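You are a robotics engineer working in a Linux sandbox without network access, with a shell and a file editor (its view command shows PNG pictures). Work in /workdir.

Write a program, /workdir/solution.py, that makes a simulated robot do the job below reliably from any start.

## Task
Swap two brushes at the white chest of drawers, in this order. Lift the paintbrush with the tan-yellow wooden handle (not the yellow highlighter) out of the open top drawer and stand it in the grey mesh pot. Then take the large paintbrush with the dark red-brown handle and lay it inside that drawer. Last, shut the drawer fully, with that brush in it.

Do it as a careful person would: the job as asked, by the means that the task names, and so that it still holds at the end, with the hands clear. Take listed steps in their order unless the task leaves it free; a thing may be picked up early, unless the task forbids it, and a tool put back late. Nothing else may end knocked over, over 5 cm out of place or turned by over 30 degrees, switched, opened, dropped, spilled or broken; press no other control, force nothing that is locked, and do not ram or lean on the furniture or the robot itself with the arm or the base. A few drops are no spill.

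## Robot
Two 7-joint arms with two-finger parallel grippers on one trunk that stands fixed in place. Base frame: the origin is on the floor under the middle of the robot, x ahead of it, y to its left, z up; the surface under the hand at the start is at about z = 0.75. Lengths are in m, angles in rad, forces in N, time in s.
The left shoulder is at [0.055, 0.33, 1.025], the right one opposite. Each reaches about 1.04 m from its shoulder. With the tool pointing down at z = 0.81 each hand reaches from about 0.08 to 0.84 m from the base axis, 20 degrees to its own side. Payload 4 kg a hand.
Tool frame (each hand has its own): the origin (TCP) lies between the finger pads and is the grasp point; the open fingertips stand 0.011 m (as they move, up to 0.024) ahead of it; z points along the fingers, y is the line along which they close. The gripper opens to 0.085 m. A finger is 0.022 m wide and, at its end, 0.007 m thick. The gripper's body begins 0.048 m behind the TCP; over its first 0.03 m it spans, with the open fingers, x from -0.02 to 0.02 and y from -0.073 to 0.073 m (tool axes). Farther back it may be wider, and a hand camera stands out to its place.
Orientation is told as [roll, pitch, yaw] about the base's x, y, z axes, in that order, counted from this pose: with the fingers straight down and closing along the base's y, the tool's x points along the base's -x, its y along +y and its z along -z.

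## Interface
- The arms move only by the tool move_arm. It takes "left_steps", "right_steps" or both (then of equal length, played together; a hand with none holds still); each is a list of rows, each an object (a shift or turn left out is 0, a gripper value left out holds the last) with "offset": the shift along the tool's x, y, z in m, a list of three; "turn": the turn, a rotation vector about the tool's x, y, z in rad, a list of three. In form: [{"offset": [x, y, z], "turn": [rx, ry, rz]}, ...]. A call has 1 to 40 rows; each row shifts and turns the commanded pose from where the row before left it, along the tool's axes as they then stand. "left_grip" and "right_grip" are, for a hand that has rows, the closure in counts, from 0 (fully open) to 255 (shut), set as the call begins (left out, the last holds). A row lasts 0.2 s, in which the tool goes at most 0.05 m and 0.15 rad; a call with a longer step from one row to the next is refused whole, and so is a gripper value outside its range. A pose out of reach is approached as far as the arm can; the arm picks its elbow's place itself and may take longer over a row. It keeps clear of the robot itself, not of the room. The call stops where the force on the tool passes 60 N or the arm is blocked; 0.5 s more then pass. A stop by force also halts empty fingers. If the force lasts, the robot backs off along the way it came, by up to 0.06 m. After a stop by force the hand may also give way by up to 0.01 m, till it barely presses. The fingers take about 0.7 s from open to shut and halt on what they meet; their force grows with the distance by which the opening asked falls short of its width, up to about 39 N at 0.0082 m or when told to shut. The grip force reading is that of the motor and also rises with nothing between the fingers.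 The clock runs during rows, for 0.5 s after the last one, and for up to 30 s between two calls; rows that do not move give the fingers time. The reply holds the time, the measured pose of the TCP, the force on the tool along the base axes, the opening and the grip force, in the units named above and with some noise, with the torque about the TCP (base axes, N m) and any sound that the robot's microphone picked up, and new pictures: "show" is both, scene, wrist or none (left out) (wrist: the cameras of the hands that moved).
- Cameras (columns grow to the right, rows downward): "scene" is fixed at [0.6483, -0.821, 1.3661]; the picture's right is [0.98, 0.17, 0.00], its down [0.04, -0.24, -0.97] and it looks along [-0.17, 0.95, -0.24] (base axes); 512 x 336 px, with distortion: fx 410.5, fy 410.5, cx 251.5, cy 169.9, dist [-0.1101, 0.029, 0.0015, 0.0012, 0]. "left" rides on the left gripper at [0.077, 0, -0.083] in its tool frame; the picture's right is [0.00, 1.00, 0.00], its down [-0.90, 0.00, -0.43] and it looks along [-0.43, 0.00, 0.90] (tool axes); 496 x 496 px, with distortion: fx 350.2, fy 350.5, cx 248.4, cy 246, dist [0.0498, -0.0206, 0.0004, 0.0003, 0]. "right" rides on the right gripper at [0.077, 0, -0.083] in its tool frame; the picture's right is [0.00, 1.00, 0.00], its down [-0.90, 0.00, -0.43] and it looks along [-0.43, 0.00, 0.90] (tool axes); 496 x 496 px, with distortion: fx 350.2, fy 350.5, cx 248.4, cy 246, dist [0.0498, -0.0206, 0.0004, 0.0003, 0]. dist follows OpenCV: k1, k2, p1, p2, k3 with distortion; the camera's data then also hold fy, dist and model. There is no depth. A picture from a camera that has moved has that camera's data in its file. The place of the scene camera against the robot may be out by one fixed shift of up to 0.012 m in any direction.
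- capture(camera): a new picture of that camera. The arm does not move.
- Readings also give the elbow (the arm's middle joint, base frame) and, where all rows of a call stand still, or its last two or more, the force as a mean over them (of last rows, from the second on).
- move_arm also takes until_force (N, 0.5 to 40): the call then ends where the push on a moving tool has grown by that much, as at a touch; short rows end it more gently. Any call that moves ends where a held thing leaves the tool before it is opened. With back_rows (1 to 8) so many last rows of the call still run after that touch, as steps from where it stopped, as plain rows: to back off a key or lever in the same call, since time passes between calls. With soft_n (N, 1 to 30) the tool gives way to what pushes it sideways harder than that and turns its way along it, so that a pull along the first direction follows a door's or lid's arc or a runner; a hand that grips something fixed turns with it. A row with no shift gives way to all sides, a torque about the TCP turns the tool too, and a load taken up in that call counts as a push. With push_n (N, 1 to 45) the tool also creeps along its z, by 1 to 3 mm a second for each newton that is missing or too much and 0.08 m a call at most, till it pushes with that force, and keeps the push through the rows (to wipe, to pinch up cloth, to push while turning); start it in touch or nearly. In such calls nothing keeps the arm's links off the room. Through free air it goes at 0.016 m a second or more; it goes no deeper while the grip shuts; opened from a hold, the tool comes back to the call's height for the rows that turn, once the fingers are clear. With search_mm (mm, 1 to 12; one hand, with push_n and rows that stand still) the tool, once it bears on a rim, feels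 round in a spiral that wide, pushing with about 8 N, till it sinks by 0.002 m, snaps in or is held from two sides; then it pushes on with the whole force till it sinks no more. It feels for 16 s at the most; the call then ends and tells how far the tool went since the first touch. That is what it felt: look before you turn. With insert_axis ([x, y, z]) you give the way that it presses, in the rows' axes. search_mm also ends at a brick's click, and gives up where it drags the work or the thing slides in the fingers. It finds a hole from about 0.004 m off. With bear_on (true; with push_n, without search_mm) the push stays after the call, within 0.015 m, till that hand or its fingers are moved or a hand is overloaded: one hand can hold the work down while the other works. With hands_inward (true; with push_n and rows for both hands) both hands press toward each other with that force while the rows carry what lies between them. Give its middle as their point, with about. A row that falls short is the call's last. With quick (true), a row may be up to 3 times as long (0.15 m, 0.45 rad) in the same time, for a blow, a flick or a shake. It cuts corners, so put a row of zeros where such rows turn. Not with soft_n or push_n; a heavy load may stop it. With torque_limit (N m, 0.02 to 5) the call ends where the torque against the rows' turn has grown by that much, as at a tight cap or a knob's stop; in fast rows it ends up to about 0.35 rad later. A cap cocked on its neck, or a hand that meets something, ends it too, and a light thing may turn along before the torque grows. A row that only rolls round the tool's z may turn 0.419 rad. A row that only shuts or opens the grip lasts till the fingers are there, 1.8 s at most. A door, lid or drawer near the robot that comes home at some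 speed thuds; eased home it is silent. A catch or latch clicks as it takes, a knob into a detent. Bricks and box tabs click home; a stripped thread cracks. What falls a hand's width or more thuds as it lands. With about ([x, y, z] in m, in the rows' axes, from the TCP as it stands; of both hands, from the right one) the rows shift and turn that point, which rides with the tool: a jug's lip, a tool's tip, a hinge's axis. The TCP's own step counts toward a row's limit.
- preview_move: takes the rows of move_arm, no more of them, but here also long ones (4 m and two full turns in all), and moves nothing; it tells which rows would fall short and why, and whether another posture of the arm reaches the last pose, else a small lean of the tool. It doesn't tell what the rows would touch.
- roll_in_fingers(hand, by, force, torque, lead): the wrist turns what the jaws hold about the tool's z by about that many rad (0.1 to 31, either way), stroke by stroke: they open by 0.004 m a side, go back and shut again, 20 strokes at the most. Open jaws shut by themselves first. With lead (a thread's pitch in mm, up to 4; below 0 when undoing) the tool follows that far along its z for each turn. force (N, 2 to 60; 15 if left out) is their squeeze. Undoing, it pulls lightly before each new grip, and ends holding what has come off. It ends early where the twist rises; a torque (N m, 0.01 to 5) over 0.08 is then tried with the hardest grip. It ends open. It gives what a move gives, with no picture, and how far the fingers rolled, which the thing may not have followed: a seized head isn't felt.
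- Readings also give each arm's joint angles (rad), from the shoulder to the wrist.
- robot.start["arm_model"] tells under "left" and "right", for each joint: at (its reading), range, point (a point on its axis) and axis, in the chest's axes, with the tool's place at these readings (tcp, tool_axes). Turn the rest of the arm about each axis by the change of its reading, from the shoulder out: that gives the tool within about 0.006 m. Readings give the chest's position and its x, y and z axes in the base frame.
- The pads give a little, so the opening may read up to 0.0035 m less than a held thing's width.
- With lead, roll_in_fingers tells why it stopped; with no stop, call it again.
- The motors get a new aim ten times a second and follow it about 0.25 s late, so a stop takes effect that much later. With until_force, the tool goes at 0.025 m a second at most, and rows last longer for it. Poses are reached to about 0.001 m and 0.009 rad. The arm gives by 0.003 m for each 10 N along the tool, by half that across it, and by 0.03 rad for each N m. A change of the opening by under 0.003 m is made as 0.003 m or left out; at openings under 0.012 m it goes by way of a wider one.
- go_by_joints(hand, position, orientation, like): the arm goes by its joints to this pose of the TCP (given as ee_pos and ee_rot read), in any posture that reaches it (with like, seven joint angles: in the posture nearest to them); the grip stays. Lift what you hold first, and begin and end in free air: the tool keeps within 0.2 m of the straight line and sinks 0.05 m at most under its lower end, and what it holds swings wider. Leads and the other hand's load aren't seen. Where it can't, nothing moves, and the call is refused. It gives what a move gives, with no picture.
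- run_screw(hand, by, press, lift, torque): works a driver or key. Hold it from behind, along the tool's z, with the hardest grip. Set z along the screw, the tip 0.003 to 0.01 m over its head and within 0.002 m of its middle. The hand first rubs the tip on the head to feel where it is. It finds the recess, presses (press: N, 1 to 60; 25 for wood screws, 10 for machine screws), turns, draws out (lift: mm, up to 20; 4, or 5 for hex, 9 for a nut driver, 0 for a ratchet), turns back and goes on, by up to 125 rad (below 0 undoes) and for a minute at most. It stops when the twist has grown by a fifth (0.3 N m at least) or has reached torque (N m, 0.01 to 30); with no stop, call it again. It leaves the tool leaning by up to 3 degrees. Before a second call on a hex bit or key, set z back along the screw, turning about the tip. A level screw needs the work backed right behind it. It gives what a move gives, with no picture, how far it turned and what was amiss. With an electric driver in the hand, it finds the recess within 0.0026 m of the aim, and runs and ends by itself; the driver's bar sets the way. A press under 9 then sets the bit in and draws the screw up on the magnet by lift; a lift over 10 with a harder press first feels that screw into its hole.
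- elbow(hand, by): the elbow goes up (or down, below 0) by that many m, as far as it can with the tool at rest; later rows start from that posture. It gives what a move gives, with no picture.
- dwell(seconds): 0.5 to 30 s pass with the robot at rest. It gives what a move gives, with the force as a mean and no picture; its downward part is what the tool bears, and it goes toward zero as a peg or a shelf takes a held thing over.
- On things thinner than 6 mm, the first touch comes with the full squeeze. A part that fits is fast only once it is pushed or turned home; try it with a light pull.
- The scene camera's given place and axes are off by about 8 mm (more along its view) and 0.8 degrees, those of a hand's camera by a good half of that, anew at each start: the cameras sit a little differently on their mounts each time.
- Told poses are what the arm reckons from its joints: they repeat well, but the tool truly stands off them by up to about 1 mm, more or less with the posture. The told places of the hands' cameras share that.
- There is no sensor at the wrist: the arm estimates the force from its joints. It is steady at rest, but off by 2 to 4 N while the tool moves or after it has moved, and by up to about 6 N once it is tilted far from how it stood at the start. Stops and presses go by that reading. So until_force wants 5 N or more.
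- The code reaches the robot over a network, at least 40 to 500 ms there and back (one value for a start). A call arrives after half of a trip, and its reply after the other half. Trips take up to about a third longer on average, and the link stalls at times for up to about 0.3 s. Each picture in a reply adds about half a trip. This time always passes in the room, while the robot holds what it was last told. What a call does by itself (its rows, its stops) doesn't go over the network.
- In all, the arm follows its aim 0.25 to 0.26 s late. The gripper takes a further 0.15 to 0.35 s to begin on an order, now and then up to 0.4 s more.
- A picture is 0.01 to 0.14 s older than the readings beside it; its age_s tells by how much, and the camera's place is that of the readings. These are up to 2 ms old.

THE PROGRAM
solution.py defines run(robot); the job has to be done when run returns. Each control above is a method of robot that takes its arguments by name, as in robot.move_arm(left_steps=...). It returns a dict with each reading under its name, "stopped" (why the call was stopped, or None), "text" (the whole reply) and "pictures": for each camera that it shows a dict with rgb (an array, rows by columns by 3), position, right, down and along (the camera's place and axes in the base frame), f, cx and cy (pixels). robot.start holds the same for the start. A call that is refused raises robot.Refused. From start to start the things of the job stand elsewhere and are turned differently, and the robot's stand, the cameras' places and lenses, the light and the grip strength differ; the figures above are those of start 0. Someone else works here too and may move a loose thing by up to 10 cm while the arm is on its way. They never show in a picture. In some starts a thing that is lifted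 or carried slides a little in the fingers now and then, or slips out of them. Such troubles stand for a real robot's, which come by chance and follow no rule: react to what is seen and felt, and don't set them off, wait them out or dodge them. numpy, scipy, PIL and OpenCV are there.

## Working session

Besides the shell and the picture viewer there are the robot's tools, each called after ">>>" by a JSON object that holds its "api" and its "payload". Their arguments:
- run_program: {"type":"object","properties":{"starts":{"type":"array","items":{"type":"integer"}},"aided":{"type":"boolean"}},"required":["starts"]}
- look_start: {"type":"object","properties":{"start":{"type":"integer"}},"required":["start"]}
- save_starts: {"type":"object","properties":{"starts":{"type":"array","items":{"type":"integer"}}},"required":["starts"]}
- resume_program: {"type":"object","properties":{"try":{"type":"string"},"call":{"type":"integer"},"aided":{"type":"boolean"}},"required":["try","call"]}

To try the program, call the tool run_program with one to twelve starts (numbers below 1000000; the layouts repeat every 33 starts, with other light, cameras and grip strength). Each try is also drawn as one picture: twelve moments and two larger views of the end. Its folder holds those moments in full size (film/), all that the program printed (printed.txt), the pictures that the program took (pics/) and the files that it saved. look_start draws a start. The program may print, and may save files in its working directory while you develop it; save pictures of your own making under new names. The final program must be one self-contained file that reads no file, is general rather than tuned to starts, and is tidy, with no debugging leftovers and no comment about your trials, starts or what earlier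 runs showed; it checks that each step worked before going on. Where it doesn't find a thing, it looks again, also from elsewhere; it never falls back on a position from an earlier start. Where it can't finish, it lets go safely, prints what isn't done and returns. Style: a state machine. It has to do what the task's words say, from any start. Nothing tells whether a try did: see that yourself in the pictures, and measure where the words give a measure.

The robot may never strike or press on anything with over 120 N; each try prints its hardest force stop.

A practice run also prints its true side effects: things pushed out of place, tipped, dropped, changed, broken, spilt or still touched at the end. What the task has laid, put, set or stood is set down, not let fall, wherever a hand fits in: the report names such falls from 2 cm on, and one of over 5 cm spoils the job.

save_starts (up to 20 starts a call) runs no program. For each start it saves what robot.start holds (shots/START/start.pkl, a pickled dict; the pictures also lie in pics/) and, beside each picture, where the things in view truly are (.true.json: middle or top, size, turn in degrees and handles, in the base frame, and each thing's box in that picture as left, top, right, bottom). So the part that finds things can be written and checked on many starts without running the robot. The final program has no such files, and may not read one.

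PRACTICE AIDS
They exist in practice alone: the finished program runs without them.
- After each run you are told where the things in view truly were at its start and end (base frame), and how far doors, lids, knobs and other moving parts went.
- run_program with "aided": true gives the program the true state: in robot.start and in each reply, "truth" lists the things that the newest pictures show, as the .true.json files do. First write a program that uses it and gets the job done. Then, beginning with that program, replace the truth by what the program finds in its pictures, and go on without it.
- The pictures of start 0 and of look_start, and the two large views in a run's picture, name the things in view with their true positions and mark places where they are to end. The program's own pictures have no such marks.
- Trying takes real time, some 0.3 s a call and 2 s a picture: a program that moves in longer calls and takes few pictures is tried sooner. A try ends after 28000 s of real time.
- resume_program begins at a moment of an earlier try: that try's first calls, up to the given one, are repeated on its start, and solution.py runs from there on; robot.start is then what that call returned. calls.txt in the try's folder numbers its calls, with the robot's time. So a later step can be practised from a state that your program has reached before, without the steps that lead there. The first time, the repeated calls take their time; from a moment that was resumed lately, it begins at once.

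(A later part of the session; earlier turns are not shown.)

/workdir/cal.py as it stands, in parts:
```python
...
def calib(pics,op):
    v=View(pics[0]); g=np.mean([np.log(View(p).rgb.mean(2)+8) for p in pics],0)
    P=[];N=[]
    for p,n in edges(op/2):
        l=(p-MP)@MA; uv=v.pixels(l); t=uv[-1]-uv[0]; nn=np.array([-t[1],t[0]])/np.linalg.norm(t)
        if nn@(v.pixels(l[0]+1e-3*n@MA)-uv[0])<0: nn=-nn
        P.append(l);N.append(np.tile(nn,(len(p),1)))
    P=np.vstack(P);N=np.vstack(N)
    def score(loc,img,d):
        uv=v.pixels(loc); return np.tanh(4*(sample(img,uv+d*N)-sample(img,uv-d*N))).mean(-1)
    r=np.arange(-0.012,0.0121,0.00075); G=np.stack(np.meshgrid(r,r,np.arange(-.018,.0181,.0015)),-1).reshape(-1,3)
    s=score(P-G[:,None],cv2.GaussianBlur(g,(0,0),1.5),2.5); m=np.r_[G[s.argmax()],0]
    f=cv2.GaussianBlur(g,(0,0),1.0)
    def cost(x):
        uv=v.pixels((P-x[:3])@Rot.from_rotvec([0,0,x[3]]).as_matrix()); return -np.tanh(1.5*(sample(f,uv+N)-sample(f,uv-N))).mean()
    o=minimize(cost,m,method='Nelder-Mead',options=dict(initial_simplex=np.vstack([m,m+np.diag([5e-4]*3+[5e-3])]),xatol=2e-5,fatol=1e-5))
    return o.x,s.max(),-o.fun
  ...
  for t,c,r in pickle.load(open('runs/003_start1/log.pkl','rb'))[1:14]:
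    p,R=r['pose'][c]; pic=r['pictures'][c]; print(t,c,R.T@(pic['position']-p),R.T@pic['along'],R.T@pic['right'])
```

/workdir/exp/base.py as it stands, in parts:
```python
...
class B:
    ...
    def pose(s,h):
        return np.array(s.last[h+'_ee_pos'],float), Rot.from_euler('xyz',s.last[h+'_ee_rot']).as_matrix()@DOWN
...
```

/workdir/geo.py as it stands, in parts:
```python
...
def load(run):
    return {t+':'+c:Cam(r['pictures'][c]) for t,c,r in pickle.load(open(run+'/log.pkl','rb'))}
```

```bash
cd /workdir; mkdir -p src; cat > src/a_head.py <<'E'
"""Swap two brushes at the white chest of drawers, then shut the drawer.

The left hand does the work. The right hand only lends its camera, to see how a
brush sits in the left fingers and where the pot stands. Every place is measured
in pictures or by touch; the constants below are sizes of the hand and the things.
"""
import itertools
from dataclasses import dataclass, replace

import cv2
import numpy as np
from scipy.ndimage import map_coordinates
from scipy.optimize import minimize
from scipy.spatial.transform import Rotation

UP = np.array([0.0, 0.0, 1.0])
TOOL_DOWN = np.diag([-1.0, 1.0, -1.0])

# The chest, from the middle of its top's front edge: u into it, v to the left, w up.
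TOP_DEPTH, TOP_HALF_WIDTH, TOP_THICKNESS = 0.42, 0.40, 0.02
FRONT_SHUT_U, FRONT_THICKNESS, FRONT_HALF_WIDTH = 0.012, 0.019, 0.385
FRONT_TOP_W, FRONT_BOTTOM_W = -0.030, -0.208
SIDE_INNER_V, SIDE_OUTER_V, SIDE_TOP_W = 0.350, 0.362, -0.050
FLOOR_W, DRAWER_DEPTH = -0.181, 0.378

POT_RADIUS, POT_HEIGHT, POT_BOTTOM = 0.040, 0.098, 0.004
BRUSH_RADIUS = 0.0052


@dataclass(frozen=True)
class BrushKind:
    """Sizes of a brush, and the range of its handle's hue (0 is yellow, 90 is red)."""
    name: str
    length: float
    handle: float
    ferrule: float
    hue: tuple
    saturation: float


TAN = BrushKind("tan brush", 0.197, 0.146, 0.026, (15.0, 40.0), 0.35)
RED = BrushKind("red-brown brush", 0.225, 0.168, 0.031, (62.0, 125.0), 0.16)


class Failure(Exception):
    """A step did not work."""


# ---------------------------------------------------------------- geometry

def unit(vector):
    return vector / np.linalg.norm(vector)


def turn(axis, degrees):
    return Rotation.from_rotvec(np.radians(degrees) * np.asarray(axis, float)).as_matrix()


def heading(degrees):
    return turn(UP, degrees)[:, 0]


def bearing(vector):
    return np.degrees(np.arctan2(vector[1], vector[0]))


def tool_axes(tilt=0.0, yaw=0.0):
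    """Fingers down, then raised by tilt toward the heading yaw (degrees)."""
    return turn(UP, yaw) @ turn([0, 1, 0], -tilt) @ TOOL_DOWN


@dataclass(frozen=True)
class Pose:
    position: np.ndarray
    axes: np.ndarray

    def world(self, points):
        return np.asarray(points) @ self.axes.T + self.position

    def local(self, points):
        return (np.asarray(points) - self.position) @ self.axes

    def shifted(self, offset):
        return Pose(self.position + offset, self.axes)

    def gap(self, other):
        """Distance and angle to another pose."""
        angle = Rotation.from_matrix(self.axes.T @ other.axes).magnitude()
        return np.linalg.norm(other.position - self.position), angle

    def path(self, other, step, swing):
        """Evenly spaced poses after this one, ending at the other."""
        distance, angle = self.gap(other)
        count = int(max(1, np.ceil(distance / step), np.ceil(angle / swing)))
        rotation = Rotation.from_matrix(self.axes.T @ other.axes).as_rotvec()
        return [Pose(self.position + share * (other.position - self.position),
                     self.axes @ Rotation.from_rotvec(share * rotation).as_matrix())
                for share in np.arange(1, count + 1) / count]


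@dataclass(frozen=True)
class Brush:
    """A brush as a line from the end of its handle (the foot) toward its bristles."""
    kind: BrushKind
    foot: np.ndarray
    direction: np.ndarray

    def at(self, distance):
        return self.foot + np.multiply.outer(distance, self.direction)

    @property
    def middle(self):
        return self.at(self.kind.length / 2)

    def points(self):
        return self.at(np.linspace(0, self.kind.length, 16))

    def seen_from(self, pose):
        return Brush(self.kind, pose.local(self.foot), self.direction @ pose.axes)

    def carried_to(self, pose):
        return Brush(self.kind, pose.world(self.foot), pose.axes @ self.direction)

    def gap(self, other):
        return np.linalg.norm(self.points() - other.points(), axis=1).max()


@dataclass(frozen=True)
class Chest:
    frame: Pose
    opening: float

    @property
    def yaw(self):
        return bearing(self.frame.axes[:, 0])

    @property
    def outer_u(self):
        return FRONT_SHUT_U - self.opening

    @property
    def inner_u(self):
        return self.outer_u + FRONT_THICKNESS

    def at(self, u, v, w):
        return self.frame.world([u, v, w])

    def sheet(self, u_range, v_range, w, pitch):
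        """A level grid of points."""
        return grid(self.frame.shifted(w * UP), u_range, v_range, pitch)

    def drawer_sheet(self, rise=0.0, pitch=0.0015):
        return self.sheet((self.inner_u, self.inner_u + DRAWER_DEPTH),
                          (-SIDE_INNER_V, SIDE_INNER_V), FLOOR_W + rise, pitch)

    def top_sheet(self, rise=0.0, pitch=0.0015):
        return self.sheet((-0.03, TOP_DEPTH), (-TOP_HALF_WIDTH, TOP_HALF_WIDTH), rise, pitch)

    def hides(self, eye, points):
        """Which of the points the top, the drawer's front or its sides hide from the eye."""
        eye, points = self.frame.local(eye), self.frame.local(points)

        def crossing(w):
            share = (w - eye[2]) / np.minimum(points[..., 2] - eye[2], -1e-6)
            return eye + share[..., None] * (points - eye)

        hidden = (crossing(-TOP_THICKNESS)[..., 0] > -0.003) | (crossing(0.0)[..., 0] > -0.003)
        hidden |= crossing(FRONT_TOP_W)[..., 0] < self.inner_u + 0.003
        hidden |= np.abs(crossing(SIDE_TOP_W)[..., 1]) > SIDE_INNER_V
        return hidden & (points[..., 2] < SIDE_TOP_W)


def grid(plane, first_range, second_range, pitch):
    """Points in the plane of a pose's first two axes; rows run along the first."""
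    first, second = np.meshgrid(np.arange(*first_range, pitch), np.arange(*second_range, pitch),
                                indexing="ij")
    return plane.world(np.stack([first, second, np.zeros_like(first)], -1))


def fingertip(opening):
    """How far the fingertips stand ahead of the TCP."""
    return 0.0248 - 0.0138 * (opening / 0.085) ** 2

E
cat > src/b_vision.py <<'E'

# ---------------------------------------------------------------- pictures

CAMERA_ON_TOOL = Pose(np.array([0.077, 0.0, -0.083]),
                      np.array([[0.0, -0.9025, -0.4307], [1.0, 0.0, 0.0], [0.0, -0.4307, 0.9025]]))


def sample(image, pixels):
    return map_coordinates(image, [pixels[..., 1], pixels[..., 0]], order=1, mode="nearest")


def mount_pose(error):
    """A camera's true pose in its told frame, from three shifts and a roll."""
    return Pose(error[:3], Rotation.from_rotvec([0.0, 0.0, error[3]]).as_matrix())


class View:
    """A picture of a hand's camera, with the error of its mount taken out."""

    def __init__(self, picture, opening, mount_error):
        told = Pose(np.asarray(picture["position"], float),
                    np.column_stack([picture["right"], picture["down"], picture["along"]]))
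        self.mount = mount_pose(mount_error)
        self.camera = Pose(told.world(self.mount.position), told.axes @ self.mount.axes)
        self.focal = np.array([picture["f"], picture.get("fy", picture["f"])])
        self.centre = np.array([picture["cx"], picture["cy"]])
        self.distortion = np.asarray(picture.get("dist", np.zeros(5)), float)
        self.log_rgb = cv2.GaussianBlur(np.log(picture["rgb"].astype(np.float32) + 6), (0, 0), 0.6)
        self.open_area = self.area_beside_fingers(opening)

    def pixels(self, local):
        """Pixel places of points given in the camera's frame."""
        depth = np.maximum(local[..., 2:], 1e-3)
        x, y = np.moveaxis(np.clip(local[..., :2] / depth, -1.2, 1.2), -1, 0)
        k1, k2, p1, p2, k3 = self.distortion
        r2 = x * x + y * y
        radial = 1 + r2 * (k1 + r2 * (k2 + r2 * k3))
        column = x * radial + 2 * p1 * x * y + p2 * (r2 + 2 * x * x)
        row = y * radial + 2 * p2 * x * y + p1 * (r2 + 2 * y * y)
        return np.stack([column, row], -1) * self.focal + self.centre

    def area_beside_fingers(self, opening):
        area = np.ones(self.log_rgb.shape[:2], np.uint8)
        area[-24:] = 0
        inner, tip = opening / 2 - 0.0008, fingertip(opening) + 0.001
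        outline = [(0.012, inner, tip), (-0.013, inner, tip), (0.012, inner + 0.015, tip),
                   (0.02, inner + 0.045, tip - 0.04), (0.02, 0.08, -0.07),
                   (-0.013, inner, -0.06), (0.012, inner, -0.06)]
        for side in (-1, 1):
            corners = self.mount.local(CAMERA_ON_TOOL.local(np.array(outline) * [1, side, 1]))
            cv2.fillConvexPoly(area, cv2.convexHull(self.pixels(corners).astype(np.int32)), 0)
        return cv2.erode(area, np.ones((5, 5), np.uint8), borderValue=0)

    def read(self, points):
        """Log colours at a grid of points, and which of the points are in sight."""
        local = self.camera.local(points)
        pixels = self.pixels(local).astype(np.float32)
        colours = cv2.remap(self.log_rgb, pixels, None, cv2.INTER_LINEAR,
                            borderMode=cv2.BORDER_REPLICATE)
        seen = cv2.remap(self.open_area, pixels, None, cv2.INTER_NEAREST) > 0
        return colours, seen & (local[..., 2] > 0.02)


def measure_mount(pictures, opening):
    """The mount error that lays the pads' known edges on those seen with open fingers."""
    views = [View(picture, opening, np.zeros(4)) for picture in pictures]
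    light = np.mean([view.log_rgb.mean(2) for view in views], 0)
    inner, tip = opening / 2, 0.0105
    edges = [((0.010, inner + 0.002, -0.022), (0.010, inner + 0.002, 0.008), (0, 1, 0), 12),
             ((-0.012, inner, -0.022), (-0.012, inner, 0.008), (-1, 0, 0), 12),
             ((-0.007, inner, tip), (0.007, inner, tip), (0, 0, 1), 10),
             ((0.010, inner + 0.0005, tip), (0.010, inner + 0.003, tip), (0, 0, 1), 5)]
    points, normals = [], []
    for (first, last, lighter, count), side in itertools.product(edges, (-1, 1)):
        line = np.linspace(first, last, count) * [1, side, 1]
        start, end, beside = views[0].pixels(CAMERA_ON_TOOL.local(
            [line[0], line[-1], line[0] + 0.001 * np.array(lighter) * [1, side, 1]]))
        normal = unit((end - start)[::-1] * [-1, 1])
        points.append(CAMERA_ON_TOOL.local(line))
        normals.append(np.tile(normal * np.sign(normal @ (beside - start)), (count, 1)))
    points, normals = np.vstack(points), np.vstack(normals)

    def contrast(image, local, reach, gain):
        pixels = views[0].pixels(local)
        step = sample(image, pixels + reach * normals) - sample(image, pixels - reach * normals)
        return np.tanh(gain * step).mean(-1)

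    across, along = np.arange(-0.012, 0.0121, 0.00075), np.arange(-0.018, 0.0181, 0.0015)
    shifts = np.array(list(itertools.product(across, across, along)))
    blurred = cv2.GaussianBlur(light, (0, 0), 1.4)
    shift = shifts[contrast(blurred, points - shifts[:, None], 2.5, 4.0).argmax()]
    fits = []
    for roll in (-0.015, 0.0, 0.015):
        guess = np.append(shift, roll)
        simplex = np.vstack([guess, guess + np.diag([5e-4, 5e-4, 1e-3, 5e-3])])
        fits.append(minimize(lambda error: -contrast(light, mount_pose(error).local(points), 1.2, 1.5),
                             guess, method="Nelder-Mead",
                             options={"initial_simplex": simplex, "xatol": 2e-5, "fatol": 1e-5}))
    best = min(fits, key=lambda fit: fit.fun)
    return best.x if -best.fun > 0.3 else None


def edge_profile(view, points):
    """For each row of a grid, how clearly a straight edge runs along it (0 to 1)."""
    colours, seen = view.read(points)
    step = np.gradient(cv2.blur(colours.mean(2), (5, 1)), axis=0) * seen
    return np.abs(np.tanh(step / 0.04).sum(1)) / np.maximum(seen.sum(1), 0.4 * seen.shape[1])


def fit_chest(views):
    """The chest whose long edges best match those in the views; None if none does."""
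    drop, reach, pitch = 0.4, (-0.2, 0.8), 0.0015

    def profile(view, yaw):
        plane = Pose(view.camera.position - drop * UP, turn(UP, yaw))
        return edge_profile(view, grid(plane, reach, (-0.25, 0.25), pitch)[:, ::2])

    def sharpest(yaws):
        return max(yaws, key=lambda yaw: sum((profile(view, yaw) ** 3).sum() for view in views))

    yaw = sharpest(sharpest(np.arange(-40, 40.1, 1.0)) + np.arange(-0.8, 0.81, 0.2))
    axes = turn(UP, yaw)
    lowest_eye = min(view.camera.position[2] for view in views)
    us, zs = np.arange(0.1, 1.1, 0.001), np.arange(0.55, lowest_eye - 0.15, 0.001)
    top, front = 0.0, 0.0
    for view in views:
        strength, eye = profile(view, yaw), view.camera.position @ axes

        def evidence(u, w):
            offset = (us[:, None] + u - eye[0]) * drop / (eye[2] - zs - w)
            return np.interp(offset, np.arange(*reach, pitch), strength, 0.0, 0.0)

        top = top + evidence(0, -TOP_THICKNESS) + 0.5 * evidence(0, 0)
        front = front + evidence(FRONT_THICKNESS, FRONT_TOP_W) + evidence(0, FRONT_TOP_W)
        front = front + 0.5 * evidence(0, FRONT_BOTTOM_W) * (us[:, None] > eye[0])
    scores = {}
    for gap in range(120, 400):
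        total = top[gap:] + front[:-gap]
        i, k = np.unravel_index(total.argmax(), total.shape)
        scores[gap * 0.001, us[i + gap], zs[k]] = total[i, k]
    gap, u, z = max(scores, key=scores.get)
    if scores[gap, u, z] < 1.1 * len(views):
        return None
    v = np.mean([view.camera.position @ axes[:, 1] for view in views])
    return centre_chest(Chest(Pose(axes @ [u, v, z], axes), gap + FRONT_SHUT_U), views)


def centre_chest(chest, views):
    """Shift the chest sideways till the drawer's sides and the top's ends fit."""
    span, pitch = (-0.8, 0.8), 0.002
    shifts, vs = np.arange(-0.33, 0.33, pitch), np.arange(*span, pitch)
    score = np.zeros_like(shifts)
    lines = [((chest.inner_u + 0.02, -0.04), SIDE_TOP_W, (SIDE_INNER_V, SIDE_OUTER_V)),
             ((0.0, 0.2), 0.0, (TOP_HALF_WIDTH,))]
    for view, (u_range, w, places) in itertools.product(views, lines):
        strength = edge_profile(view, chest.sheet(u_range, span, w, pitch).swapaxes(0, 1))
        for place, side in itertools.product(places, (-1, 1)):
            score += np.interp(shifts + side * place, vs, strength)
    return replace(chest, frame=chest.frame.shifted(shifts[score.argmax()] * chest.frame.axes[:, 1]))


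def tint(colours, white):
    """Hue in degrees, saturation and log brightness of log colours, against white."""
    red, green, blue = np.moveaxis(colours - white, -1, 0)
    return (np.degrees(np.arctan2(red - green, green - blue)),
            np.hypot(red - green, green - blue), (red + green + blue) / 3)


def ramp(value, low, high):
    return np.clip((value - low) / (high - low), 0, 1)


def handle_likeness(kind, colours, white):
    hue, saturation, _ = tint(colours, white)
    in_hue = ramp(hue, kind.hue[0] - 4, kind.hue[0] + 2) * ramp(hue, kind.hue[1] + 8, kind.hue[1])
    return (in_hue * ramp(saturation, 0.45 * kind.saturation, kind.saturation)).astype(np.float32)


def find_brush(view, kind, sheet, hidden, least_seen=0.06):
    """The brush that lies in the plane of a grid of points, or None.

    hidden(points) tells which points of the plane are out of sight.
    """
    colours, seen = view.read(sheet)
    seen &= ~hidden(sheet)
    if seen.sum() < 500:
        return None
    white = np.median(colours[seen], axis=0)
    pitch = np.linalg.norm(sheet[1, 0] - sheet[0, 0])
    normal = unit(np.cross(sheet[1, 0] - sheet[0, 0], sheet[0, 1] - sheet[0, 0]))
    likeness = cv2.GaussianBlur(handle_likeness(kind, colours, white) * seen, (0, 0), 0.001 / pitch)
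    broad = cv2.getStructuringElement(cv2.MORPH_ELLIPSE, (2 * int(0.011 / pitch) + 1,) * 2)
    narrow = cv2.morphologyEx(likeness, cv2.MORPH_TOPHAT, broad)
    points, weights = sheet[narrow > 0.25], narrow[narrow > 0.25]
    for _ in range(4):
        if len(points) < 20:
            return None
        middle, direction, members = strongest_line(points, weights, normal, kind.handle)
        brush = match_along(view, kind, middle, direction, normal, white, hidden, least_seen)
        if brush is not None:
            return brush
        points, weights = points[~members], weights[~members]
    return None


def strongest_line(points, weights, normal, length):
    """Middle, direction and members of the heaviest narrow strip among coplanar points."""
    first = unit(np.cross(normal, np.eye(3)[np.abs(normal).argmin()]))
    best = (-1.0, None)
    for angle in range(0, 180, 2):
        along = turn(normal, angle) @ first
        places = np.column_stack([points @ along / 0.01, points @ np.cross(normal, along) / 0.002])
        cells = (places - places.min(0)).astype(int)
        votes = np.zeros(cells.max(0) + 1, np.float32)
        np.add.at(votes, tuple(cells.T), weights)
        votes = cv2.boxFilter(votes, -1, (5, 2 * int(length / 0.02) + 1), normalize=False,
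                              borderType=cv2.BORDER_CONSTANT)
        if votes.max() > best[0]:
            peak = np.unravel_index(votes.argmax(), votes.shape)
            best = (votes.max(), (np.abs(cells - peak) <= [length / 0.02, 2]).all(1))
    members = best[1]
    for _ in range(3):
        middle = np.average(points[members], axis=0, weights=weights[members])
        offsets = points - middle
        spread = (offsets[members] * weights[members, None]).T @ offsets[members]
        direction = np.linalg.eigh(spread)[1][:, -1]
        members = ((np.abs(offsets @ np.cross(normal, direction)) < 0.008)
                   & (np.abs(offsets @ direction) < 0.6 * length))
    return middle, direction, members | best[1]


def match_along(view, kind, middle, direction, normal, white, hidden, least_seen):
    """Slide the pattern of handle, ferrule and bristles along a line; None if it fits nowhere."""
    places = np.arange(-0.25, 0.25, 0.001)
    strip = (middle + places[:, None, None] * direction
             + np.linspace(-0.002, 0.002, 5)[:, None] * np.cross(normal, direction))
    colours, seen = view.read(strip)
    seen = (seen & ~hidden(strip)).all(1)
    wood = np.sort(handle_likeness(kind, colours, white), axis=1)[:, -3:].mean(1)
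    dark = ramp(tint(colours, white)[2][:, 1:4].mean(1), -0.35, -0.8)
    head = kind.handle + kind.ferrule
    best = (-np.inf, None, None)
    for sign in (-1, 1):
        feet = np.arange(-0.2, 0.2, 0.001)
        run = sign * (places - feet[:, None])
        handle = seen & (run > 0) & (run < kind.handle)
        bare = seen & (((run > -0.02) & (run <= 0)) | ((run >= kind.handle) & (run < head)))
        bristles = seen & (run > head + 0.002) & (run < kind.length - 0.007)
        score = handle @ (wood - 0.35) - bare @ (wood - 0.35) + bristles @ (dark - 0.5)
        k = score.argmax()
        if score[k] > best[0]:
            best = (score[k], Brush(kind, middle + feet[k] * direction, sign * direction),
                    (handle[k], bare[k], bristles[k]))
    _, brush, (handle, bare, bristles) = best
    if handle.sum() * 0.001 < least_seen or wood[handle].mean() < 0.6 or bare.sum() < 6:
        return None
    if wood[bare].mean() > 0.45 or (bristles.sum() > 8 and dark[bristles].mean() < 0.3):
        return None
    hue = np.median(tint(colours[handle], white)[0])
    return brush if kind.hue[0] < hue < kind.hue[1] else None


def find_pot(view, chest):
    """The middle of the pot's foot on the chest's top, from its dark rim and base; or None."""
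    spokes = np.array([heading(angle) for angle in range(0, 360, 10)])
    rings = [(POT_HEIGHT - 0.002, POT_RADIUS - 0.0015, POT_RADIUS + 0.004),
             (POT_BOTTOM, POT_RADIUS - 0.005, POT_RADIUS + 0.004)]

    def scores(centres):
        result = []
        for height, dark_radius, light_radius in rings:
            inner, inner_seen = view.read(centres[:, None] + height * UP + dark_radius * spokes)
            outer, outer_seen = view.read(centres[:, None] + height * UP + light_radius * spokes)
            step = np.tanh((outer - inner).mean(2) / 0.2) * (inner_seen & outer_seen)
            result.append(step.mean(1))
        return np.array(result)

    centres = chest.sheet((0.02, TOP_DEPTH - 0.02), (-TOP_HALF_WIDTH, TOP_HALF_WIDTH), 0.0, 0.0035)
    centres = centres.reshape(-1, 3)
    rough = centres[scores(centres).sum(0).argmax()]
    centres = grid(Pose(rough, np.eye(3)), (-0.006, 0.006), (-0.006, 0.006), 0.0005).reshape(-1, 3)
    fine = scores(centres)
    best = fine.sum(0).argmax()
    return centres[best] if fine[:, best].min() > 0.3 and fine[:, best].sum() > 0.9 else None

E
cat > tv.py <<'E'
import pickle,json,sys,time
exec(open('src/a_head.py').read()); exec(open('src/b_vision.py').read())
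np.set_printoptions(precision=1,suppress=True,linewidth=170)
def tr(r): return {t['name']:t for t in r['truth']}
if __name__=='__main__':
  for run in sys.argv[1:]:
    log=pickle.load(open(f'runs/{run}/log.pkl','rb')); t0=time.time()
    M={h:measure_mount([log[0][2]['pictures'][h]]+[r['pictures'][h] for t,c,r in log if c==h and t in('v1','v2','o0','o1')][:2],0.0852) for h in ('left','right')}
    print(run,M['left']*1000,M['right']*1000,time.time()-t0); t0=time.time()
    V=[(t,c,r,View(r['pictures'][c],r.get('opening',0.085) if c=='left' else 0.085,M[c])) for t,c,r in log]
    ch=fit_chest([v for t,c,r,v in V if t in('start','v0','v1','v2')]); print('chest',ch.frame.position*1000,round(ch.yaw,2),round(ch.opening,4),time.time()-t0)
    for t,c,r,v in V:
        T=tr(r); out=[]; t0=time.time()
        for kind,n in ((TAN,'mop paintbrush'),(RED,'large round paintbrush')):
            for nm,sh in (('D',ch.drawer_sheet(BRUSH_RADIUS)),('T',ch.top_sheet(BRUSH_RADIUS))):
                b=find_brush(v,kind,sh,lambda p:ch.hides(v.camera.position,p))
                if b is not None: out.append(f"{n[:3]}{nm} {(b.middle-T[n]['centre'])*1000 if n in T else b.middle*1000} {bearing(b.direction):.1f}")
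        p=find_pot(v,ch)
        if p is not None: out.append(f"pot {(p+[0,0,.049]-T['brush pot']['centre'])*1000 if 'brush pot' in T else p*1000}")
        print('  ',t,c,' | '.join(out),'%.1fs'%(time.time()-t0))
E
python3 tv.py 004_start0 004_start1
```

```text
004_start0 [ 2.9  3.6  5.6 17. ] [-1.7  3.9 -5.   2.4] 0.7245814800262451
chest [618.3 359.1 951. ] -0.2 0.299 3.516383647918701
   start left mopD [-3.8 -5.1  0.2] -2.5 | larT [-3.8 -2.3  1.2] -89.5 0.5s
   v0 left mopD [-3.8 -3.7  0.2] -2.1 | larT [-3.6 -5.5  1.2] -89.5 0.4s
   v1 left mopD [-4.2 -2.3  0.2] -2.1 | larT [-3.1 -1.4  1.2] -89.8 | pot [-6.6 -2.9  1. ] 0.4s
   v2 left mopD [-5.1 -0.7  0.2] -2.2 | larT [-3.  -2.9  1.2] -90.1 | pot [-2.1 -1.4  1. ] 0.4s
   m25 left mopD [-3.4 -1.1  0.2] -2.4 0.4s
   m10 left mopD [-3.5  0.3  0.2] -2.2 0.4s
   m04 left mopD [-1.9  0.4  0.2] -2.2 0.3s
   mt left mopD [-1.6  0.4  0.2] -2.2 0.3s
   mg left mopD [-0.7  0.3  0.2] -2.2 0.3s
   ml left mopD [ 36.2  -1.6 -38.8] -2.5 0.3s
   ml2 left mopD [ 136.   -21.5 -252.8] 3.5 0.4s
   p1 left  0.4s
   o0 right larT [3.2 4.3 1.2] -88.9 | pot [ 5.9 10.1  1. ] 0.4s
   o1 right larT [3.1 4.3 1.2] -88.9 | pot [1.4 0.1 1. ] 0.4s
   o2 right larT [3.1 3.3 1.2] -88.9 | pot [-0.1  0.1  1. ] 0.4s
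   o3 right mopT [144.3 178.5 -93.8] 46.8 | larT [3.3 3.8 1.2] -88.7 | pot [ 0.4 -0.4  1. ] 0.4s
   o4 right larT [2.9 3.1 1.2] -89.0 | pot [ 0.4 -0.4  1. ] 0.4s
   p2 left mopT [157.4   2.8 -80.8] -176.5 | larT [-3.3 -2.4  1.2] -90.3 | pot [-3.6  0.1  1. ] 0.5s
   l14 left larT [-1.7 -0.7  1.2] -89.3 0.4s
   l05 left larT [-1.6 -0.7  1.2] -90.4 0.3s
   lg left  0.3s
   ll left  0.4s
   d1 left  0.3s
   d1 right larT [3.7 8.1 1.2] -89.2 | pot [-4.2 -5.4  1. ] 0.5s
   d2 left  0.3s
   d3 left larD [-263.5  300.4 -179.8] -170.0 | larT [-1.9 -2.1  1.2] -89.1 0.4s
   c1 left larT [-2.6  1.9  1.2] -88.6 0.4s
004_start1 [-0.7 -2.3  4.6  5. ] [ 3.5  1.4 -6.7 11. ] 0.6000022888183594
chest [620.  109.3 951. ] -0.0 0.298 3.5861947536468506
   start left mopD [ 0.2 -2.8  0.2] -2.3 | larT [1.9 0.2 1.2] -88.9 0.4s
   v0 left mopD [ 1.3 -2.7  0.2] -2.3 0.4s
   v1 left mopD [-0.5 -1.9  0.2] -2.4 0.4s
   v2 left mopD [-1.1 -1.8  0.2] -1.9 | mopT [ 287.8 -420.1  181.2] -24.0 | larT [ 0.7 -2.2  1.2] -89.7 | pot [ 1.  -0.7  1. ] 0.4s
   m25 left mopD [-1.3 -1.5  0.2] -2.2 0.4s
   m10 left mopD [-1.1 -0.9  0.2] -2.1 0.3s
   m04 left mopD [62.1 -3.   0.2] -2.7 0.3s
   m04 left  0.3s
   mt left mopD [ 0.9 -0.3  0.2] -2.8 0.3s
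   mg left mopD [ 1.2 -0.2  0.2] -2.8 0.3s
   ml left mopD [-22.    0.2 -38.8] 177.5 0.3s
   ml2 left  0.4s
   p1 left  0.4s
   o0 right larT [3.7 6.2 1.2] -89.8 | pot [7.5 9.3 1. ] 0.4s
   o1 right larT [3.6 6.4 1.2] -89.8 | pot [8.  8.8 1. ] 0.4s
   o2 right larT [3.7 6.3 1.2] -89.8 | pot [4.  0.8 1. ] 0.4s
   o3 right larT [3.6 6.4 1.2] -89.9 0.4s
   o4 right mopT [-51.3   1.3   1.2] -179.9 | larT [3.5 5.6 1.2] -89.9 | pot [ 1.  -1.7  1. ] 0.4s
   p2 left larT [ 0.3 -2.3  1.2] -89.7 | pot [ 0.  -0.7  1. ] 0.4s
   l14 left mopT [-55.1   0.4   1.2] -179.2 | larT [-0.5  0.4  1.2] -89.2 0.4s
   l05 left larT [-0.1 -0.2  1.2] -89.9 0.3s
   lg left  0.4s
   ll left  0.3s
   d1 left  0.3s
   d1 right mopT [10.3  3.   1.2] 1.9 | larT [5.7 6.2 1.2] -90.5 | pot [-1.  -9.2  1. ] 0.4s
   d2 left  0.3s
   d3 left larT [ 1.1 -1.6  1.2] -89.4 0.4s
   c1 left larT [2.  2.4 1.2] -88.4 0.3s
```

```bash
cd /workdir; cat > dbg.py <<'E'
from tv import *
def views(run):
    log=pickle.load(open(f'runs/{run}/log.pkl','rb'))
    M={h:measure_mount([log[0][2]['pictures'][h]]+[r['pictures'][h] for t,c,r in log if c==h and t in('v1','v2','o0','o1')][:2],0.0852) for h in ('left','right')}
    return [(t,c,r,View(r['pictures'][c],r.get('opening',0.085) if c=='left' else 0.085,M[c])) for t,c,r in log]
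def img(v):
    im=np.exp(v.log_rgb)[:,:,::-1]; im=im/np.percentile(im,98)*255; im[v.open_area==0]*=[1,0.6,1]; return np.clip(im,0,255).astype(np.uint8).copy()
def pj(v,P): return v.pixels(v.camera.local(P))
E
python3 - <<'E'
from dbg import *
A=views('004_start1'); B=views('004_start0')
g=lambda V,t,c='left',k=0:[x for x in V if x[0]==t and x[1]==c][k]
row1=np.hstack([img(g(A,'m04')[3]),img(g(A,'m04',k=1)[3]),img(g(B,'d3')[3])])
tiles=[]
for x in (g(A,'o0','right'),g(A,'v2'),g(B,'o0','right')):
    v=x[3]; p=np.array(tr(x[2])['brush pot']['centre'])-[0,0,.049]; c=pj(v,p+[0,0,.049]).astype(int); c=np.clip(c,83,496-83)
    im=cv2.resize(img(v)[c[1]-83:c[1]+83,c[0]-83:c[0]+83],(496,496),interpolation=cv2.INTER_CUBIC); S=496/166
    for h in (0.0,0.098):
        for a in range(0,360,10):
            u=(pj(v,p+h*UP+0.04*heading(a))-c+83+.5)*S; cv2.circle(im,tuple(u.astype(int)),1,(0,0,255),-1)
    tiles.append(im)
cv2.imwrite('v/a.png',np.vstack([row1,np.hstack(tiles)]))
E
```

```text
(no output)
```

View /workdir/v/a.png

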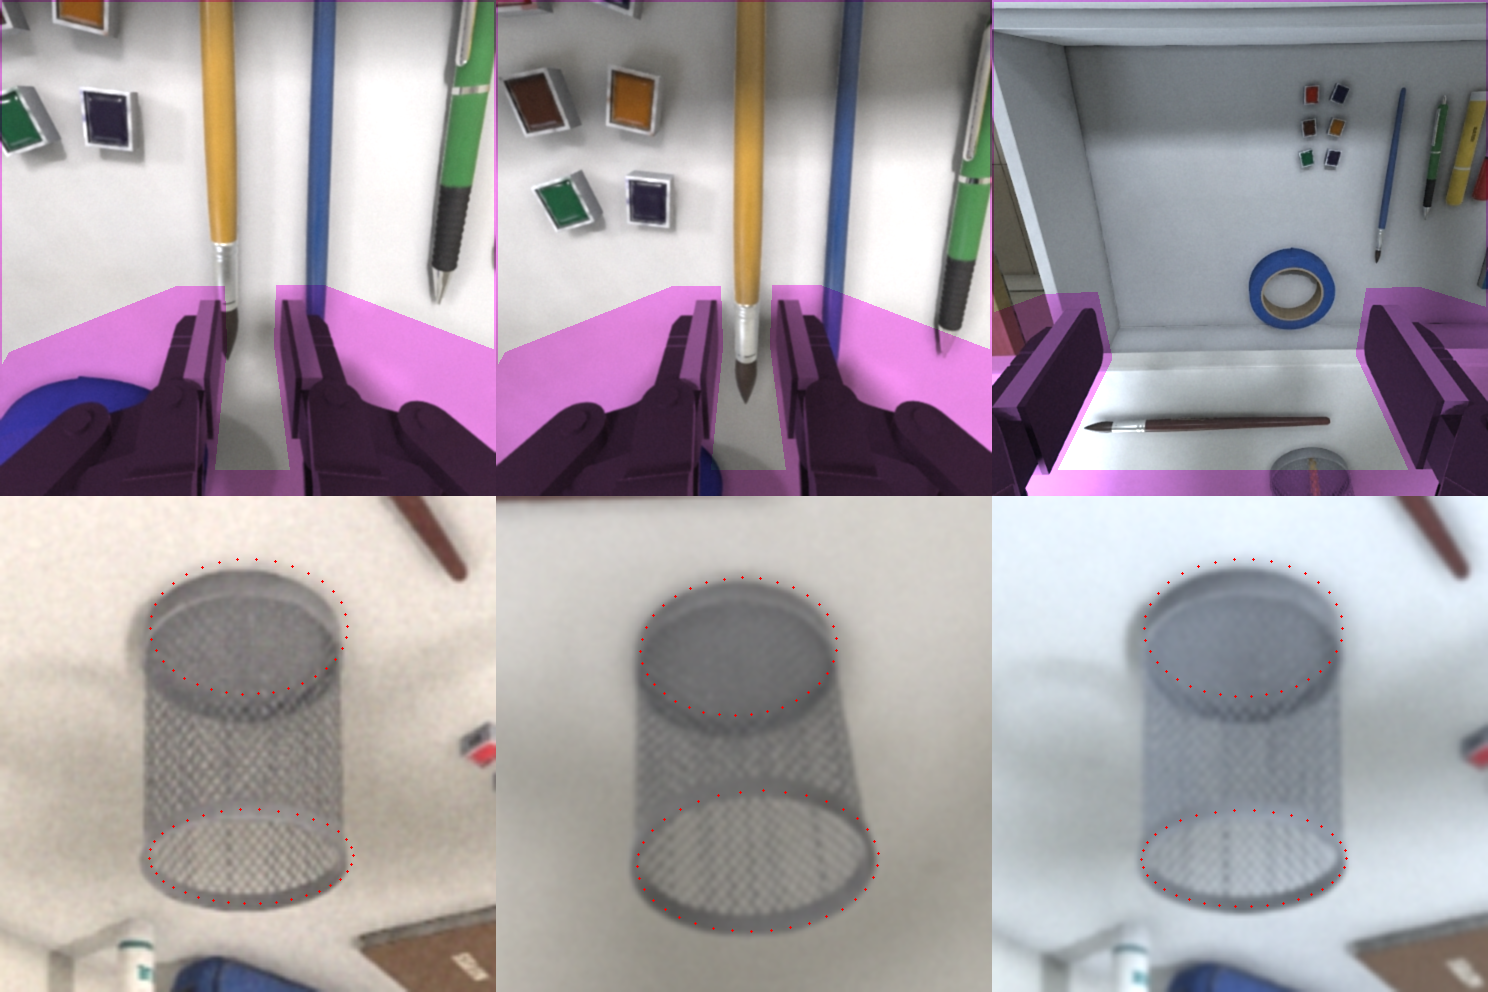

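```bash
cd /workdir; python3 - <<'E'
import re
s=open('src/a_head.py').read()
old=s[s.index("        def crossing(w):"):s.index("def grid(")]
new='''        def crossing(w):
            share = min(w - eye[2], 0.0) / np.minimum(points[..., 2] - eye[2], -1e-6)
            return eye + share[..., None] * (points - eye)

        hidden = (crossing(-TOP_THICKNESS)[..., 0] > -0.003) | (crossing(0.0)[..., 0] > -0.003)
        hidden |= crossing(FRONT_TOP_W)[..., 0] < self.inner_u + 0.003
        hidden |= np.abs(crossing(SIDE_TOP_W)[..., 1]) > SIDE_INNER_V
        return hidden & (points[..., 2] < SIDE_TOP_W)


'''
s=s.replace(old,new)
s=s.replace("FLOOR_W, DRAWER_DEPTH = -0.181, 0.378\n","FLOOR_W, DRAWER_DEPTH = -0.181, 0.378\nKNOB_AHEAD, KNOB_V, KNOB_W = 0.022, 0.201, -0.119\n")
s=s.replace("SIDE_INNER_V, SIDE_OUTER_V, SIDE_TOP_W = 0.350, 0.362, -0.050","SIDE_INNER_V, SIDE_TOP_W = 0.350, -0.050")
open('src/a_head.py','w').write(s)
s=open('src/b_vision.py').read()
old=s[s.index("def centre_chest("):s.index("def tint(")]
new='''def centre_chest(chest, views):
    """Shift the chest sideways till its knobs and the ends of its long edges fit."""
    span, pitch = (-0.8, 0.8), 0.002
    shifts, vs = np.arange(-0.33, 0.33, pitch), np.arange(*span, pitch)
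    score = np.zeros_like(shifts)
    knob_u = chest.outer_u - KNOB_AHEAD
    for view in views:
        colours, seen = view.read(chest.sheet((knob_u - 0.012, knob_u + 0.012), span, KNOB_W, pitch))
        busy = np.tanh(np.abs(np.gradient(colours.mean(2), axis=1)) / 0.1).mean(0) * seen.all(0)
        busy = np.convolve(busy, np.hanning(21) / 10, "same")
        score += np.interp(shifts - KNOB_V, vs, busy) + np.interp(shifts + KNOB_V, vs, busy)
        for u, w, half_width in ((chest.inner_u, FRONT_TOP_W, FRONT_HALF_WIDTH),
                                 (0.0, -TOP_THICKNESS, TOP_HALF_WIDTH)):
            colours, seen = view.read(chest.sheet((u - 0.006, u + 0.007), span, w, pitch))
            edge = np.tanh(np.abs(np.diff(colours.mean(2), axis=0)).max(0) / 0.05)
            length = np.cumsum((edge - 0.6) * seen.all(0)) * pitch
            score += 3 * (np.interp(shifts + half_width, vs, length)
                          - np.interp(shifts - half_width, vs, length))
    return replace(chest, frame=chest.frame.shifted(shifts[score.argmax()] * chest.frame.axes[:, 1]))


'''
s=s.replace(old,new)
s=s.replace('''    hue = np.median(tint(colours[handle], white)[0])
''','''    flanks = view.read(strip[handle, 2:3] + np.outer([-0.012, 0.012], np.cross(normal, direction)))[0]
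    if handle_likeness(kind, flanks, white).mean(0).max() > 0.6:
        return None
    hue = np.median(tint(colours[handle], white)[0])
''')
old=s[s.index("def find_pot("):]
new='''def find_pot(view, chest):
    """The middle of the pot's foot on the chest's top, from its dark outline; or None."""
    arc, wall = np.radians(np.linspace(-72, 72, 14)), np.linspace(0.012, POT_HEIGHT - 0.012, 7)
    angles = np.concatenate([arc, np.pi + 1.15 * arc, np.repeat([-1.42, 1.42], 7)])
    heights = np.concatenate([np.zeros(14), np.full(14, POT_HEIGHT), wall, wall])

    def outline(centres, reach):
        """Contrast along the base's near arc, the rim's far arc and the two walls."""
        to_eye = view.camera.position - centres
        around = np.arctan2(to_eye[:, 1:2], to_eye[:, 0:1]) + angles
        spokes = np.stack([np.cos(around), np.sin(around), np.zeros_like(around)], -1)
        axis = centres[:, None] + np.outer(heights, UP)
        inner, inner_seen = view.read(axis + (POT_RADIUS - reach) * spokes)
        outer, outer_seen = view.read(axis + (POT_RADIUS + reach) * spokes)
        grey = ramp(tint(inner, outer)[1], 0.3, 0.15)
        step = np.tanh((outer - inner).mean(2) / 0.15) * grey * (inner_seen & outer_seen)
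        return step.reshape(-1, 3, 14).mean(2)

    centres = chest.sheet((0.02, TOP_DEPTH - 0.02), (-TOP_HALF_WIDTH, TOP_HALF_WIDTH), 0.0, 0.0035)
    centres = centres.reshape(-1, 3)
    rough = centres[outline(centres, 0.004).sum(1).argmax()]
    centres = grid(Pose(rough, np.eye(3)), (-0.008, 0.008), (-0.008, 0.008), 0.0005).reshape(-1, 3)
    parts = outline(centres, 0.0022)
    best = parts.sum(1).argmax()
    return centres[best] if parts[best].min() > 0.25 and parts[best].mean() > 0.5 else None

'''
s=s.replace(old,new)
open('src/b_vision.py','w').write(s)
E
python3 tv.py 004_start0 004_start1 | grep -v -E '(left|right)  0\.' | cut -c1-150
cat > tv2.py <<'E'
from tv import *
MM=pickle.load(open('mounts.pkl','rb'))
for i in range(20):
    s=pickle.load(open(f'shots/{i}/start.pkl','rb')); m=measure_mount([s['pictures']['left']],0.0852); v=View(s['pictures']['left'],0.0852,m)
    T={t['name']:t for t in json.load(open(f'shots/{i}/pics/000_left.true.json'))['things']}
    h=np.mean(T['top supply chest drawer']['handles'],0); o=np.array([h[0]+0.312,h[1],0.95])
    ch=Chest(Pose(o+[0,s['left_ee_pos'][1]-o[1],0],np.eye(3)),0.3); c2=centre_chest(ch,[v]); ch=Chest(Pose(o,np.eye(3)),0.3)
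    b=find_brush(v,TAN,ch.drawer_sheet(BRUSH_RADIUS),lambda p:ch.hides(v.camera.position,p))
    f=[find_brush(v,k,sh,lambda p:ch.hides(v.camera.position,p)) is not None for k,sh in ((RED,ch.drawer_sheet(.005)),(TAN,ch.top_sheet(.005)))]
    print(i,'v err %.0f'%((c2.frame.position-o)[1]*1000),None if b is None else ((b.middle-T['mop paintbrush']['centre'])*1000,round(bearing(b.direction),1)),f)
E
python3 tv2.py
```

```text
004_start0 [ 2.9  3.6  5.6 17. ] [-1.7  3.9 -5.   2.4] 0.7109212875366211
chest [618.2 343.1 951. ] -0.2 0.299 3.4785680770874023
   start left mopD [-4.3 -5.2  0.2] -2.5 | larT [-3.8 -2.1  1.2] -89.5 0.5s
   v0 left mopD [-4.  -3.8  0.2] -2.2 | larT [-3.6 -5.4  1.2] -89.5 0.3s
   v1 left mopD [-3.3 -2.4  0.2] -2.2 | larT [-3.1 -1.5  1.2] -89.8 | pot [-3.6 -2.9  1. ] 0.3s
   v2 left mopD [-4.9 -0.7  0.2] -2.2 | larT [-3.  -3.   1.2] -90.1 | pot [-2.6 -1.9  1. ] 0.3s
   m25 left mopD [-4.1 -1.1  0.2] -2.4 0.3s
   m10 left mopD [-3.8  0.3  0.2] -2.5 0.3s
   m04 left mopD [-2.7  0.5  0.2] -2.4 0.3s
   mt left mopD [-1.   0.4  0.2] -2.5 0.4s
   mg left mopD [-1.6  0.3  0.2] -2.7 0.3s
   ml left mopD [ 36.4  -1.6 -38.8] -2.5 0.3s
   ml2 left mopD [ 136.4  -21.4 -252.8] 3.6 0.3s
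   p1 left pot [-4.1 -0.9  1. ] 0.3s
   o0 right larT [3.1 4.4 1.2] -88.9 | pot [1.9 1.6 1. ] 0.3s
   o1 right larT [3.2 4.2 1.2] -88.9 | pot [1.9 1.6 1. ] 0.3s
   o2 right mopT [133.5 181.9 -99.8] 51.7 | larT [3.3 3.3 1.2] -88.8 | pot [1.4 1.6 1. ] 0.4s
   o3 right mopT [144.2 178.4 -93.8] 46.8 | larT [3.3 3.7 1.2] -88.7 | pot [1.4 1.1 1. ] 0.3s
   o4 right larT [3.  3.1 1.2] -88.9 | pot [1.4 0.6 1. ] 0.3s
   p2 left larT [-3.3 -2.3  1.2] -90.3 | pot [-2.6  0.1  1. ] 0.4s
   l14 left larT [-1.7 -0.6  1.2] -89.3 0.3s
   l05 left larT [-1.6 -0.7  1.2] -90.3 0.3s
   d1 right larT [3.7 8.2 1.2] -89.2 | pot [2.9 2.6 1. ] 0.4s
   d3 left larT [-1.9 -2.   1.2] -89.1 0.4s
   c1 left larT [-2.6  1.6  1.2] -88.6 0.3s
004_start1 [-0.7 -2.3  4.6  5. ] [ 3.5  1.4 -6.7 11. ] 0.6416363716125488
chest [620.  195.3 951. ] -0.0 0.298 3.6075279712677
   start left mopD [ 1.  -2.8  0.2] -2.4 | larT [2.  1.1 1.2] -88.8 0.4s
   v0 left mopD [ 1.2 -2.7  0.2] -2.2 0.3s
   v1 left mopD [ 0.1 -1.9  0.2] -2.4 0.3s
   v2 left mopD [-1.1 -1.8  0.2] -1.9 | larT [ 0.7 -2.2  1.2] -89.7 | pot [ 1.  -1.2  1. ] 0.3s
   m25 left mopD [-1.1 -1.5  0.2] -2.2 0.3s
   m10 left mopD [-1.1 -1.   0.2] -2.2 0.3s
   m04 left mopD [62.3 -2.8  0.2] -2.5 0.3s
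   mt left mopD [ 1.4 -0.3  0.2] -2.8 0.3s
   mg left mopD [ 0.6 -0.1  0.2] -2.6 0.3s
   ml left mopD [-22.1   0.2 -38.8] 177.5 0.3s
   p1 left pot [ 0.  -2.2  1. ] 0.3s
   o0 right larT [3.6 6.1 1.2] -89.8 | pot [5.  1.8 1. ] 0.3s
   o1 right larT [3.5 6.5 1.2] -89.9 | pot [4.5 2.3 1. ] 0.3s
   o2 right larT [3.6 6.4 1.2] -89.9 | pot [4.  1.8 1. ] 0.4s
   o3 right larT [3.5 6.4 1.2] -89.9 | pot [5.  1.8 1. ] 0.4s
   o4 right mopT [-51.3   1.4   1.2] -179.8 | larT [3.4 5.6 1.2] -90.0 | pot [4.  2.3 1. ] 0.3s
   p2 left larT [ 0.3 -2.2  1.2] -89.7 | pot [ 0.  -1.2  1. ] 0.4s
   l14 left mopT [-54.7   0.5   1.2] -179.1 | larT [-0.5  0.2  1.2] -89.3 0.3s
   l05 left larT [-0.1 -0.3  1.2] -89.9 0.3s
   d1 right mopT [8.2 1.6 1.2] 1.1 | larT [5.8 6.8 1.2] -90.4 | pot [6.5 0.3 1. ] 0.5s
   d3 left larT [ 1.1 -1.6  1.2] -89.4 0.3s
   c1 left larT [2.  1.6 1.2] -88.4 0.3s
0 v err -11 (array([-5.3, -5.6, -0.8]), np.float64(-1.3)) [False, False]
1 v err -5 (array([ 1.5, -2.9, -0.8]), np.float64(-2.3)) [False, False]
2 v err -2 (array([-1.4, -1.1, -0.8]), np.float64(-2.3)) [False, False]
3 v err -5 (array([-4.1, -4.2, -0.8]), np.float64(-2.1)) [False, False]
4 v err 10 (array([ 1.7, -1.6, -0.8]), np.float64(-2.2)) [False, False]
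5 v err -1 (array([-2. , -1. , -0.8]), np.float64(-2.0)) [False, False]
6 v err -8 (array([-8. , -2.9, -0.8]), np.float64(-1.5)) [False, False]
7 v err -1 (array([-4. , -0. , -0.8]), np.float64(-2.3)) [False, False]
8 v err -2 (array([-4.1, -0.1, -0.8]), np.float64(-2.1)) [False, False]
9 v err 1 (array([-1.6,  1.8, -0.8]), np.float64(-1.8)) [False, False]
10 v err -3 (array([-6.2, -2.7, -0.8]), np.float64(-2.4)) [False, False]
11 v err -0 (array([-4.6,  0.2, -0.8]), np.float64(-2.2)) [False, False]
12 v err 11 (array([-1.1,  2. , -0.8]), np.float64(-2.1)) [False, False]
13 v err -4 (array([-4.2, -4.8, -0.8]), np.float64(-2.6)) [False, False]
14 v err -4 (array([-3.9, -1.7, -0.8]), np.float64(-2.3)) [False, False]
15 v err -4 (array([ 0.7,  0.1, -0.8]), np.float64(-2.0)) [False, False]
16 v err -1 (array([ 3.7,  2.2, -0.8]), np.float64(-1.8)) [False, False]
17 v err -1 (array([-0.6, -0.5, -0.8]), np.float64(-1.9)) [False, False]
18 v err -2 (array([-0. , -3.6, -0.8]), np.float64(-2.4)) [False, False]
19 v err -5 (array([ 2. , -3.9, -0.8]), np.float64(-1.9)) [False, False]
```

```bash
cd /workdir; python3 - <<'E'
from dbg import *
A=views('004_start1')
ch=Chest(Pose(np.array([.62,.2,.95]),np.eye(3)),0.3)
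for k in (0,1):
    t,c,r,v=[x for x in A if x[0]=='m04'][k]; T=tr(r)['mop paintbrush']; print(T, v.camera.position)
    sh=ch.drawer_sheet(.005); col,seen=v.read(sh); seen&=~ch.hides(v.camera.position,sh); w=np.median(col[seen],0); print(np.exp(w))
    P=np.array(T['centre'])+np.arange(-.1,.12,.01)[:,None]*heading(-2)
    col,seen=v.read(P[:,None]); h,s,l=tint(col[:,0],w); print(seen[:,0]*1,'\n',h,'\n',s*100,'\n',l*100)
E
```

```text
{'name': 'mop paintbrush', 'centre': [0.481, 0.175, 0.775], 'size': [0.197, 0.012, 0.011], 'yaw': -2.0, 'tilt': 1, 'foot_top_z': [0.768, 0.782]} [0.5 0.2 0.9]
[118.7 116.6 116.2]
[0 0 0 0 0 0 0 1 1 1 1 1 1 1 1 1 1 1 1 1 1 1] 
 [ 26.8  20.9  25.7  25.1  21.7  22.2  21.4  20.3  19.4  18.5  18.8  17.5  17.2  16.5  18.8 -12.7 -16.  -14.7  55.2  46.1  24.2  13. ] 
 [39.9 55.7 39.6 43.6 58.4 59.2 58.6 64.2 72.3 77.1 78.2 81.1 86.4 90.4 76.4  2.   2.3  3.7 15.7 12.6  0.4  1.5] 
 [ -73.8  -74.   -46.2  -46.   -56.1  -55.9  -54.7  -50.5  -38.5  -42.4  -43.   -44.4  -52.   -56.7  -50.5  -53.   -37.   -33.  -145.7 -153.7  -47.7  -40.2]
{'name': 'mop paintbrush', 'centre': [0.481, 0.175, 0.775], 'size': [0.197, 0.012, 0.011], 'yaw': -2.0, 'tilt': 1, 'foot_top_z': [0.768, 0.782]} [0.4 0.2 0.9]
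[99.7 91.8 90.9]
[0 0 0 0 1 1 1 1 1 1 1 1 1 1 1 1 1 1 1 1 1 1] 
 [ 15.2  16.2  17.1  16.9  14.8  14.9  14.1  14.   13.4  13.4  13.   13.1  12.8  15.5  16.2 -66.7 -62.9 -68.8  29.4  29.4 -75.8 -84.1] 
 [52.1 50.7 49.4 49.4 53.  51.1 61.4 72.3 76.5 81.1 85.6 84.  78.2 63.3 47.9  7.6  8.3  7.2 14.7  9.3  6.5  6. ] 
 [ -59.1  -58.5  -58.   -58.4  -61.8  -64.9  -54.9  -37.1  -18.1  -20.2  -27.4  -28.2  -29.   -25.5  -28.9    6.5   15.6  -16.8 -108.7 -111.4  -28.9  -18.3]
```

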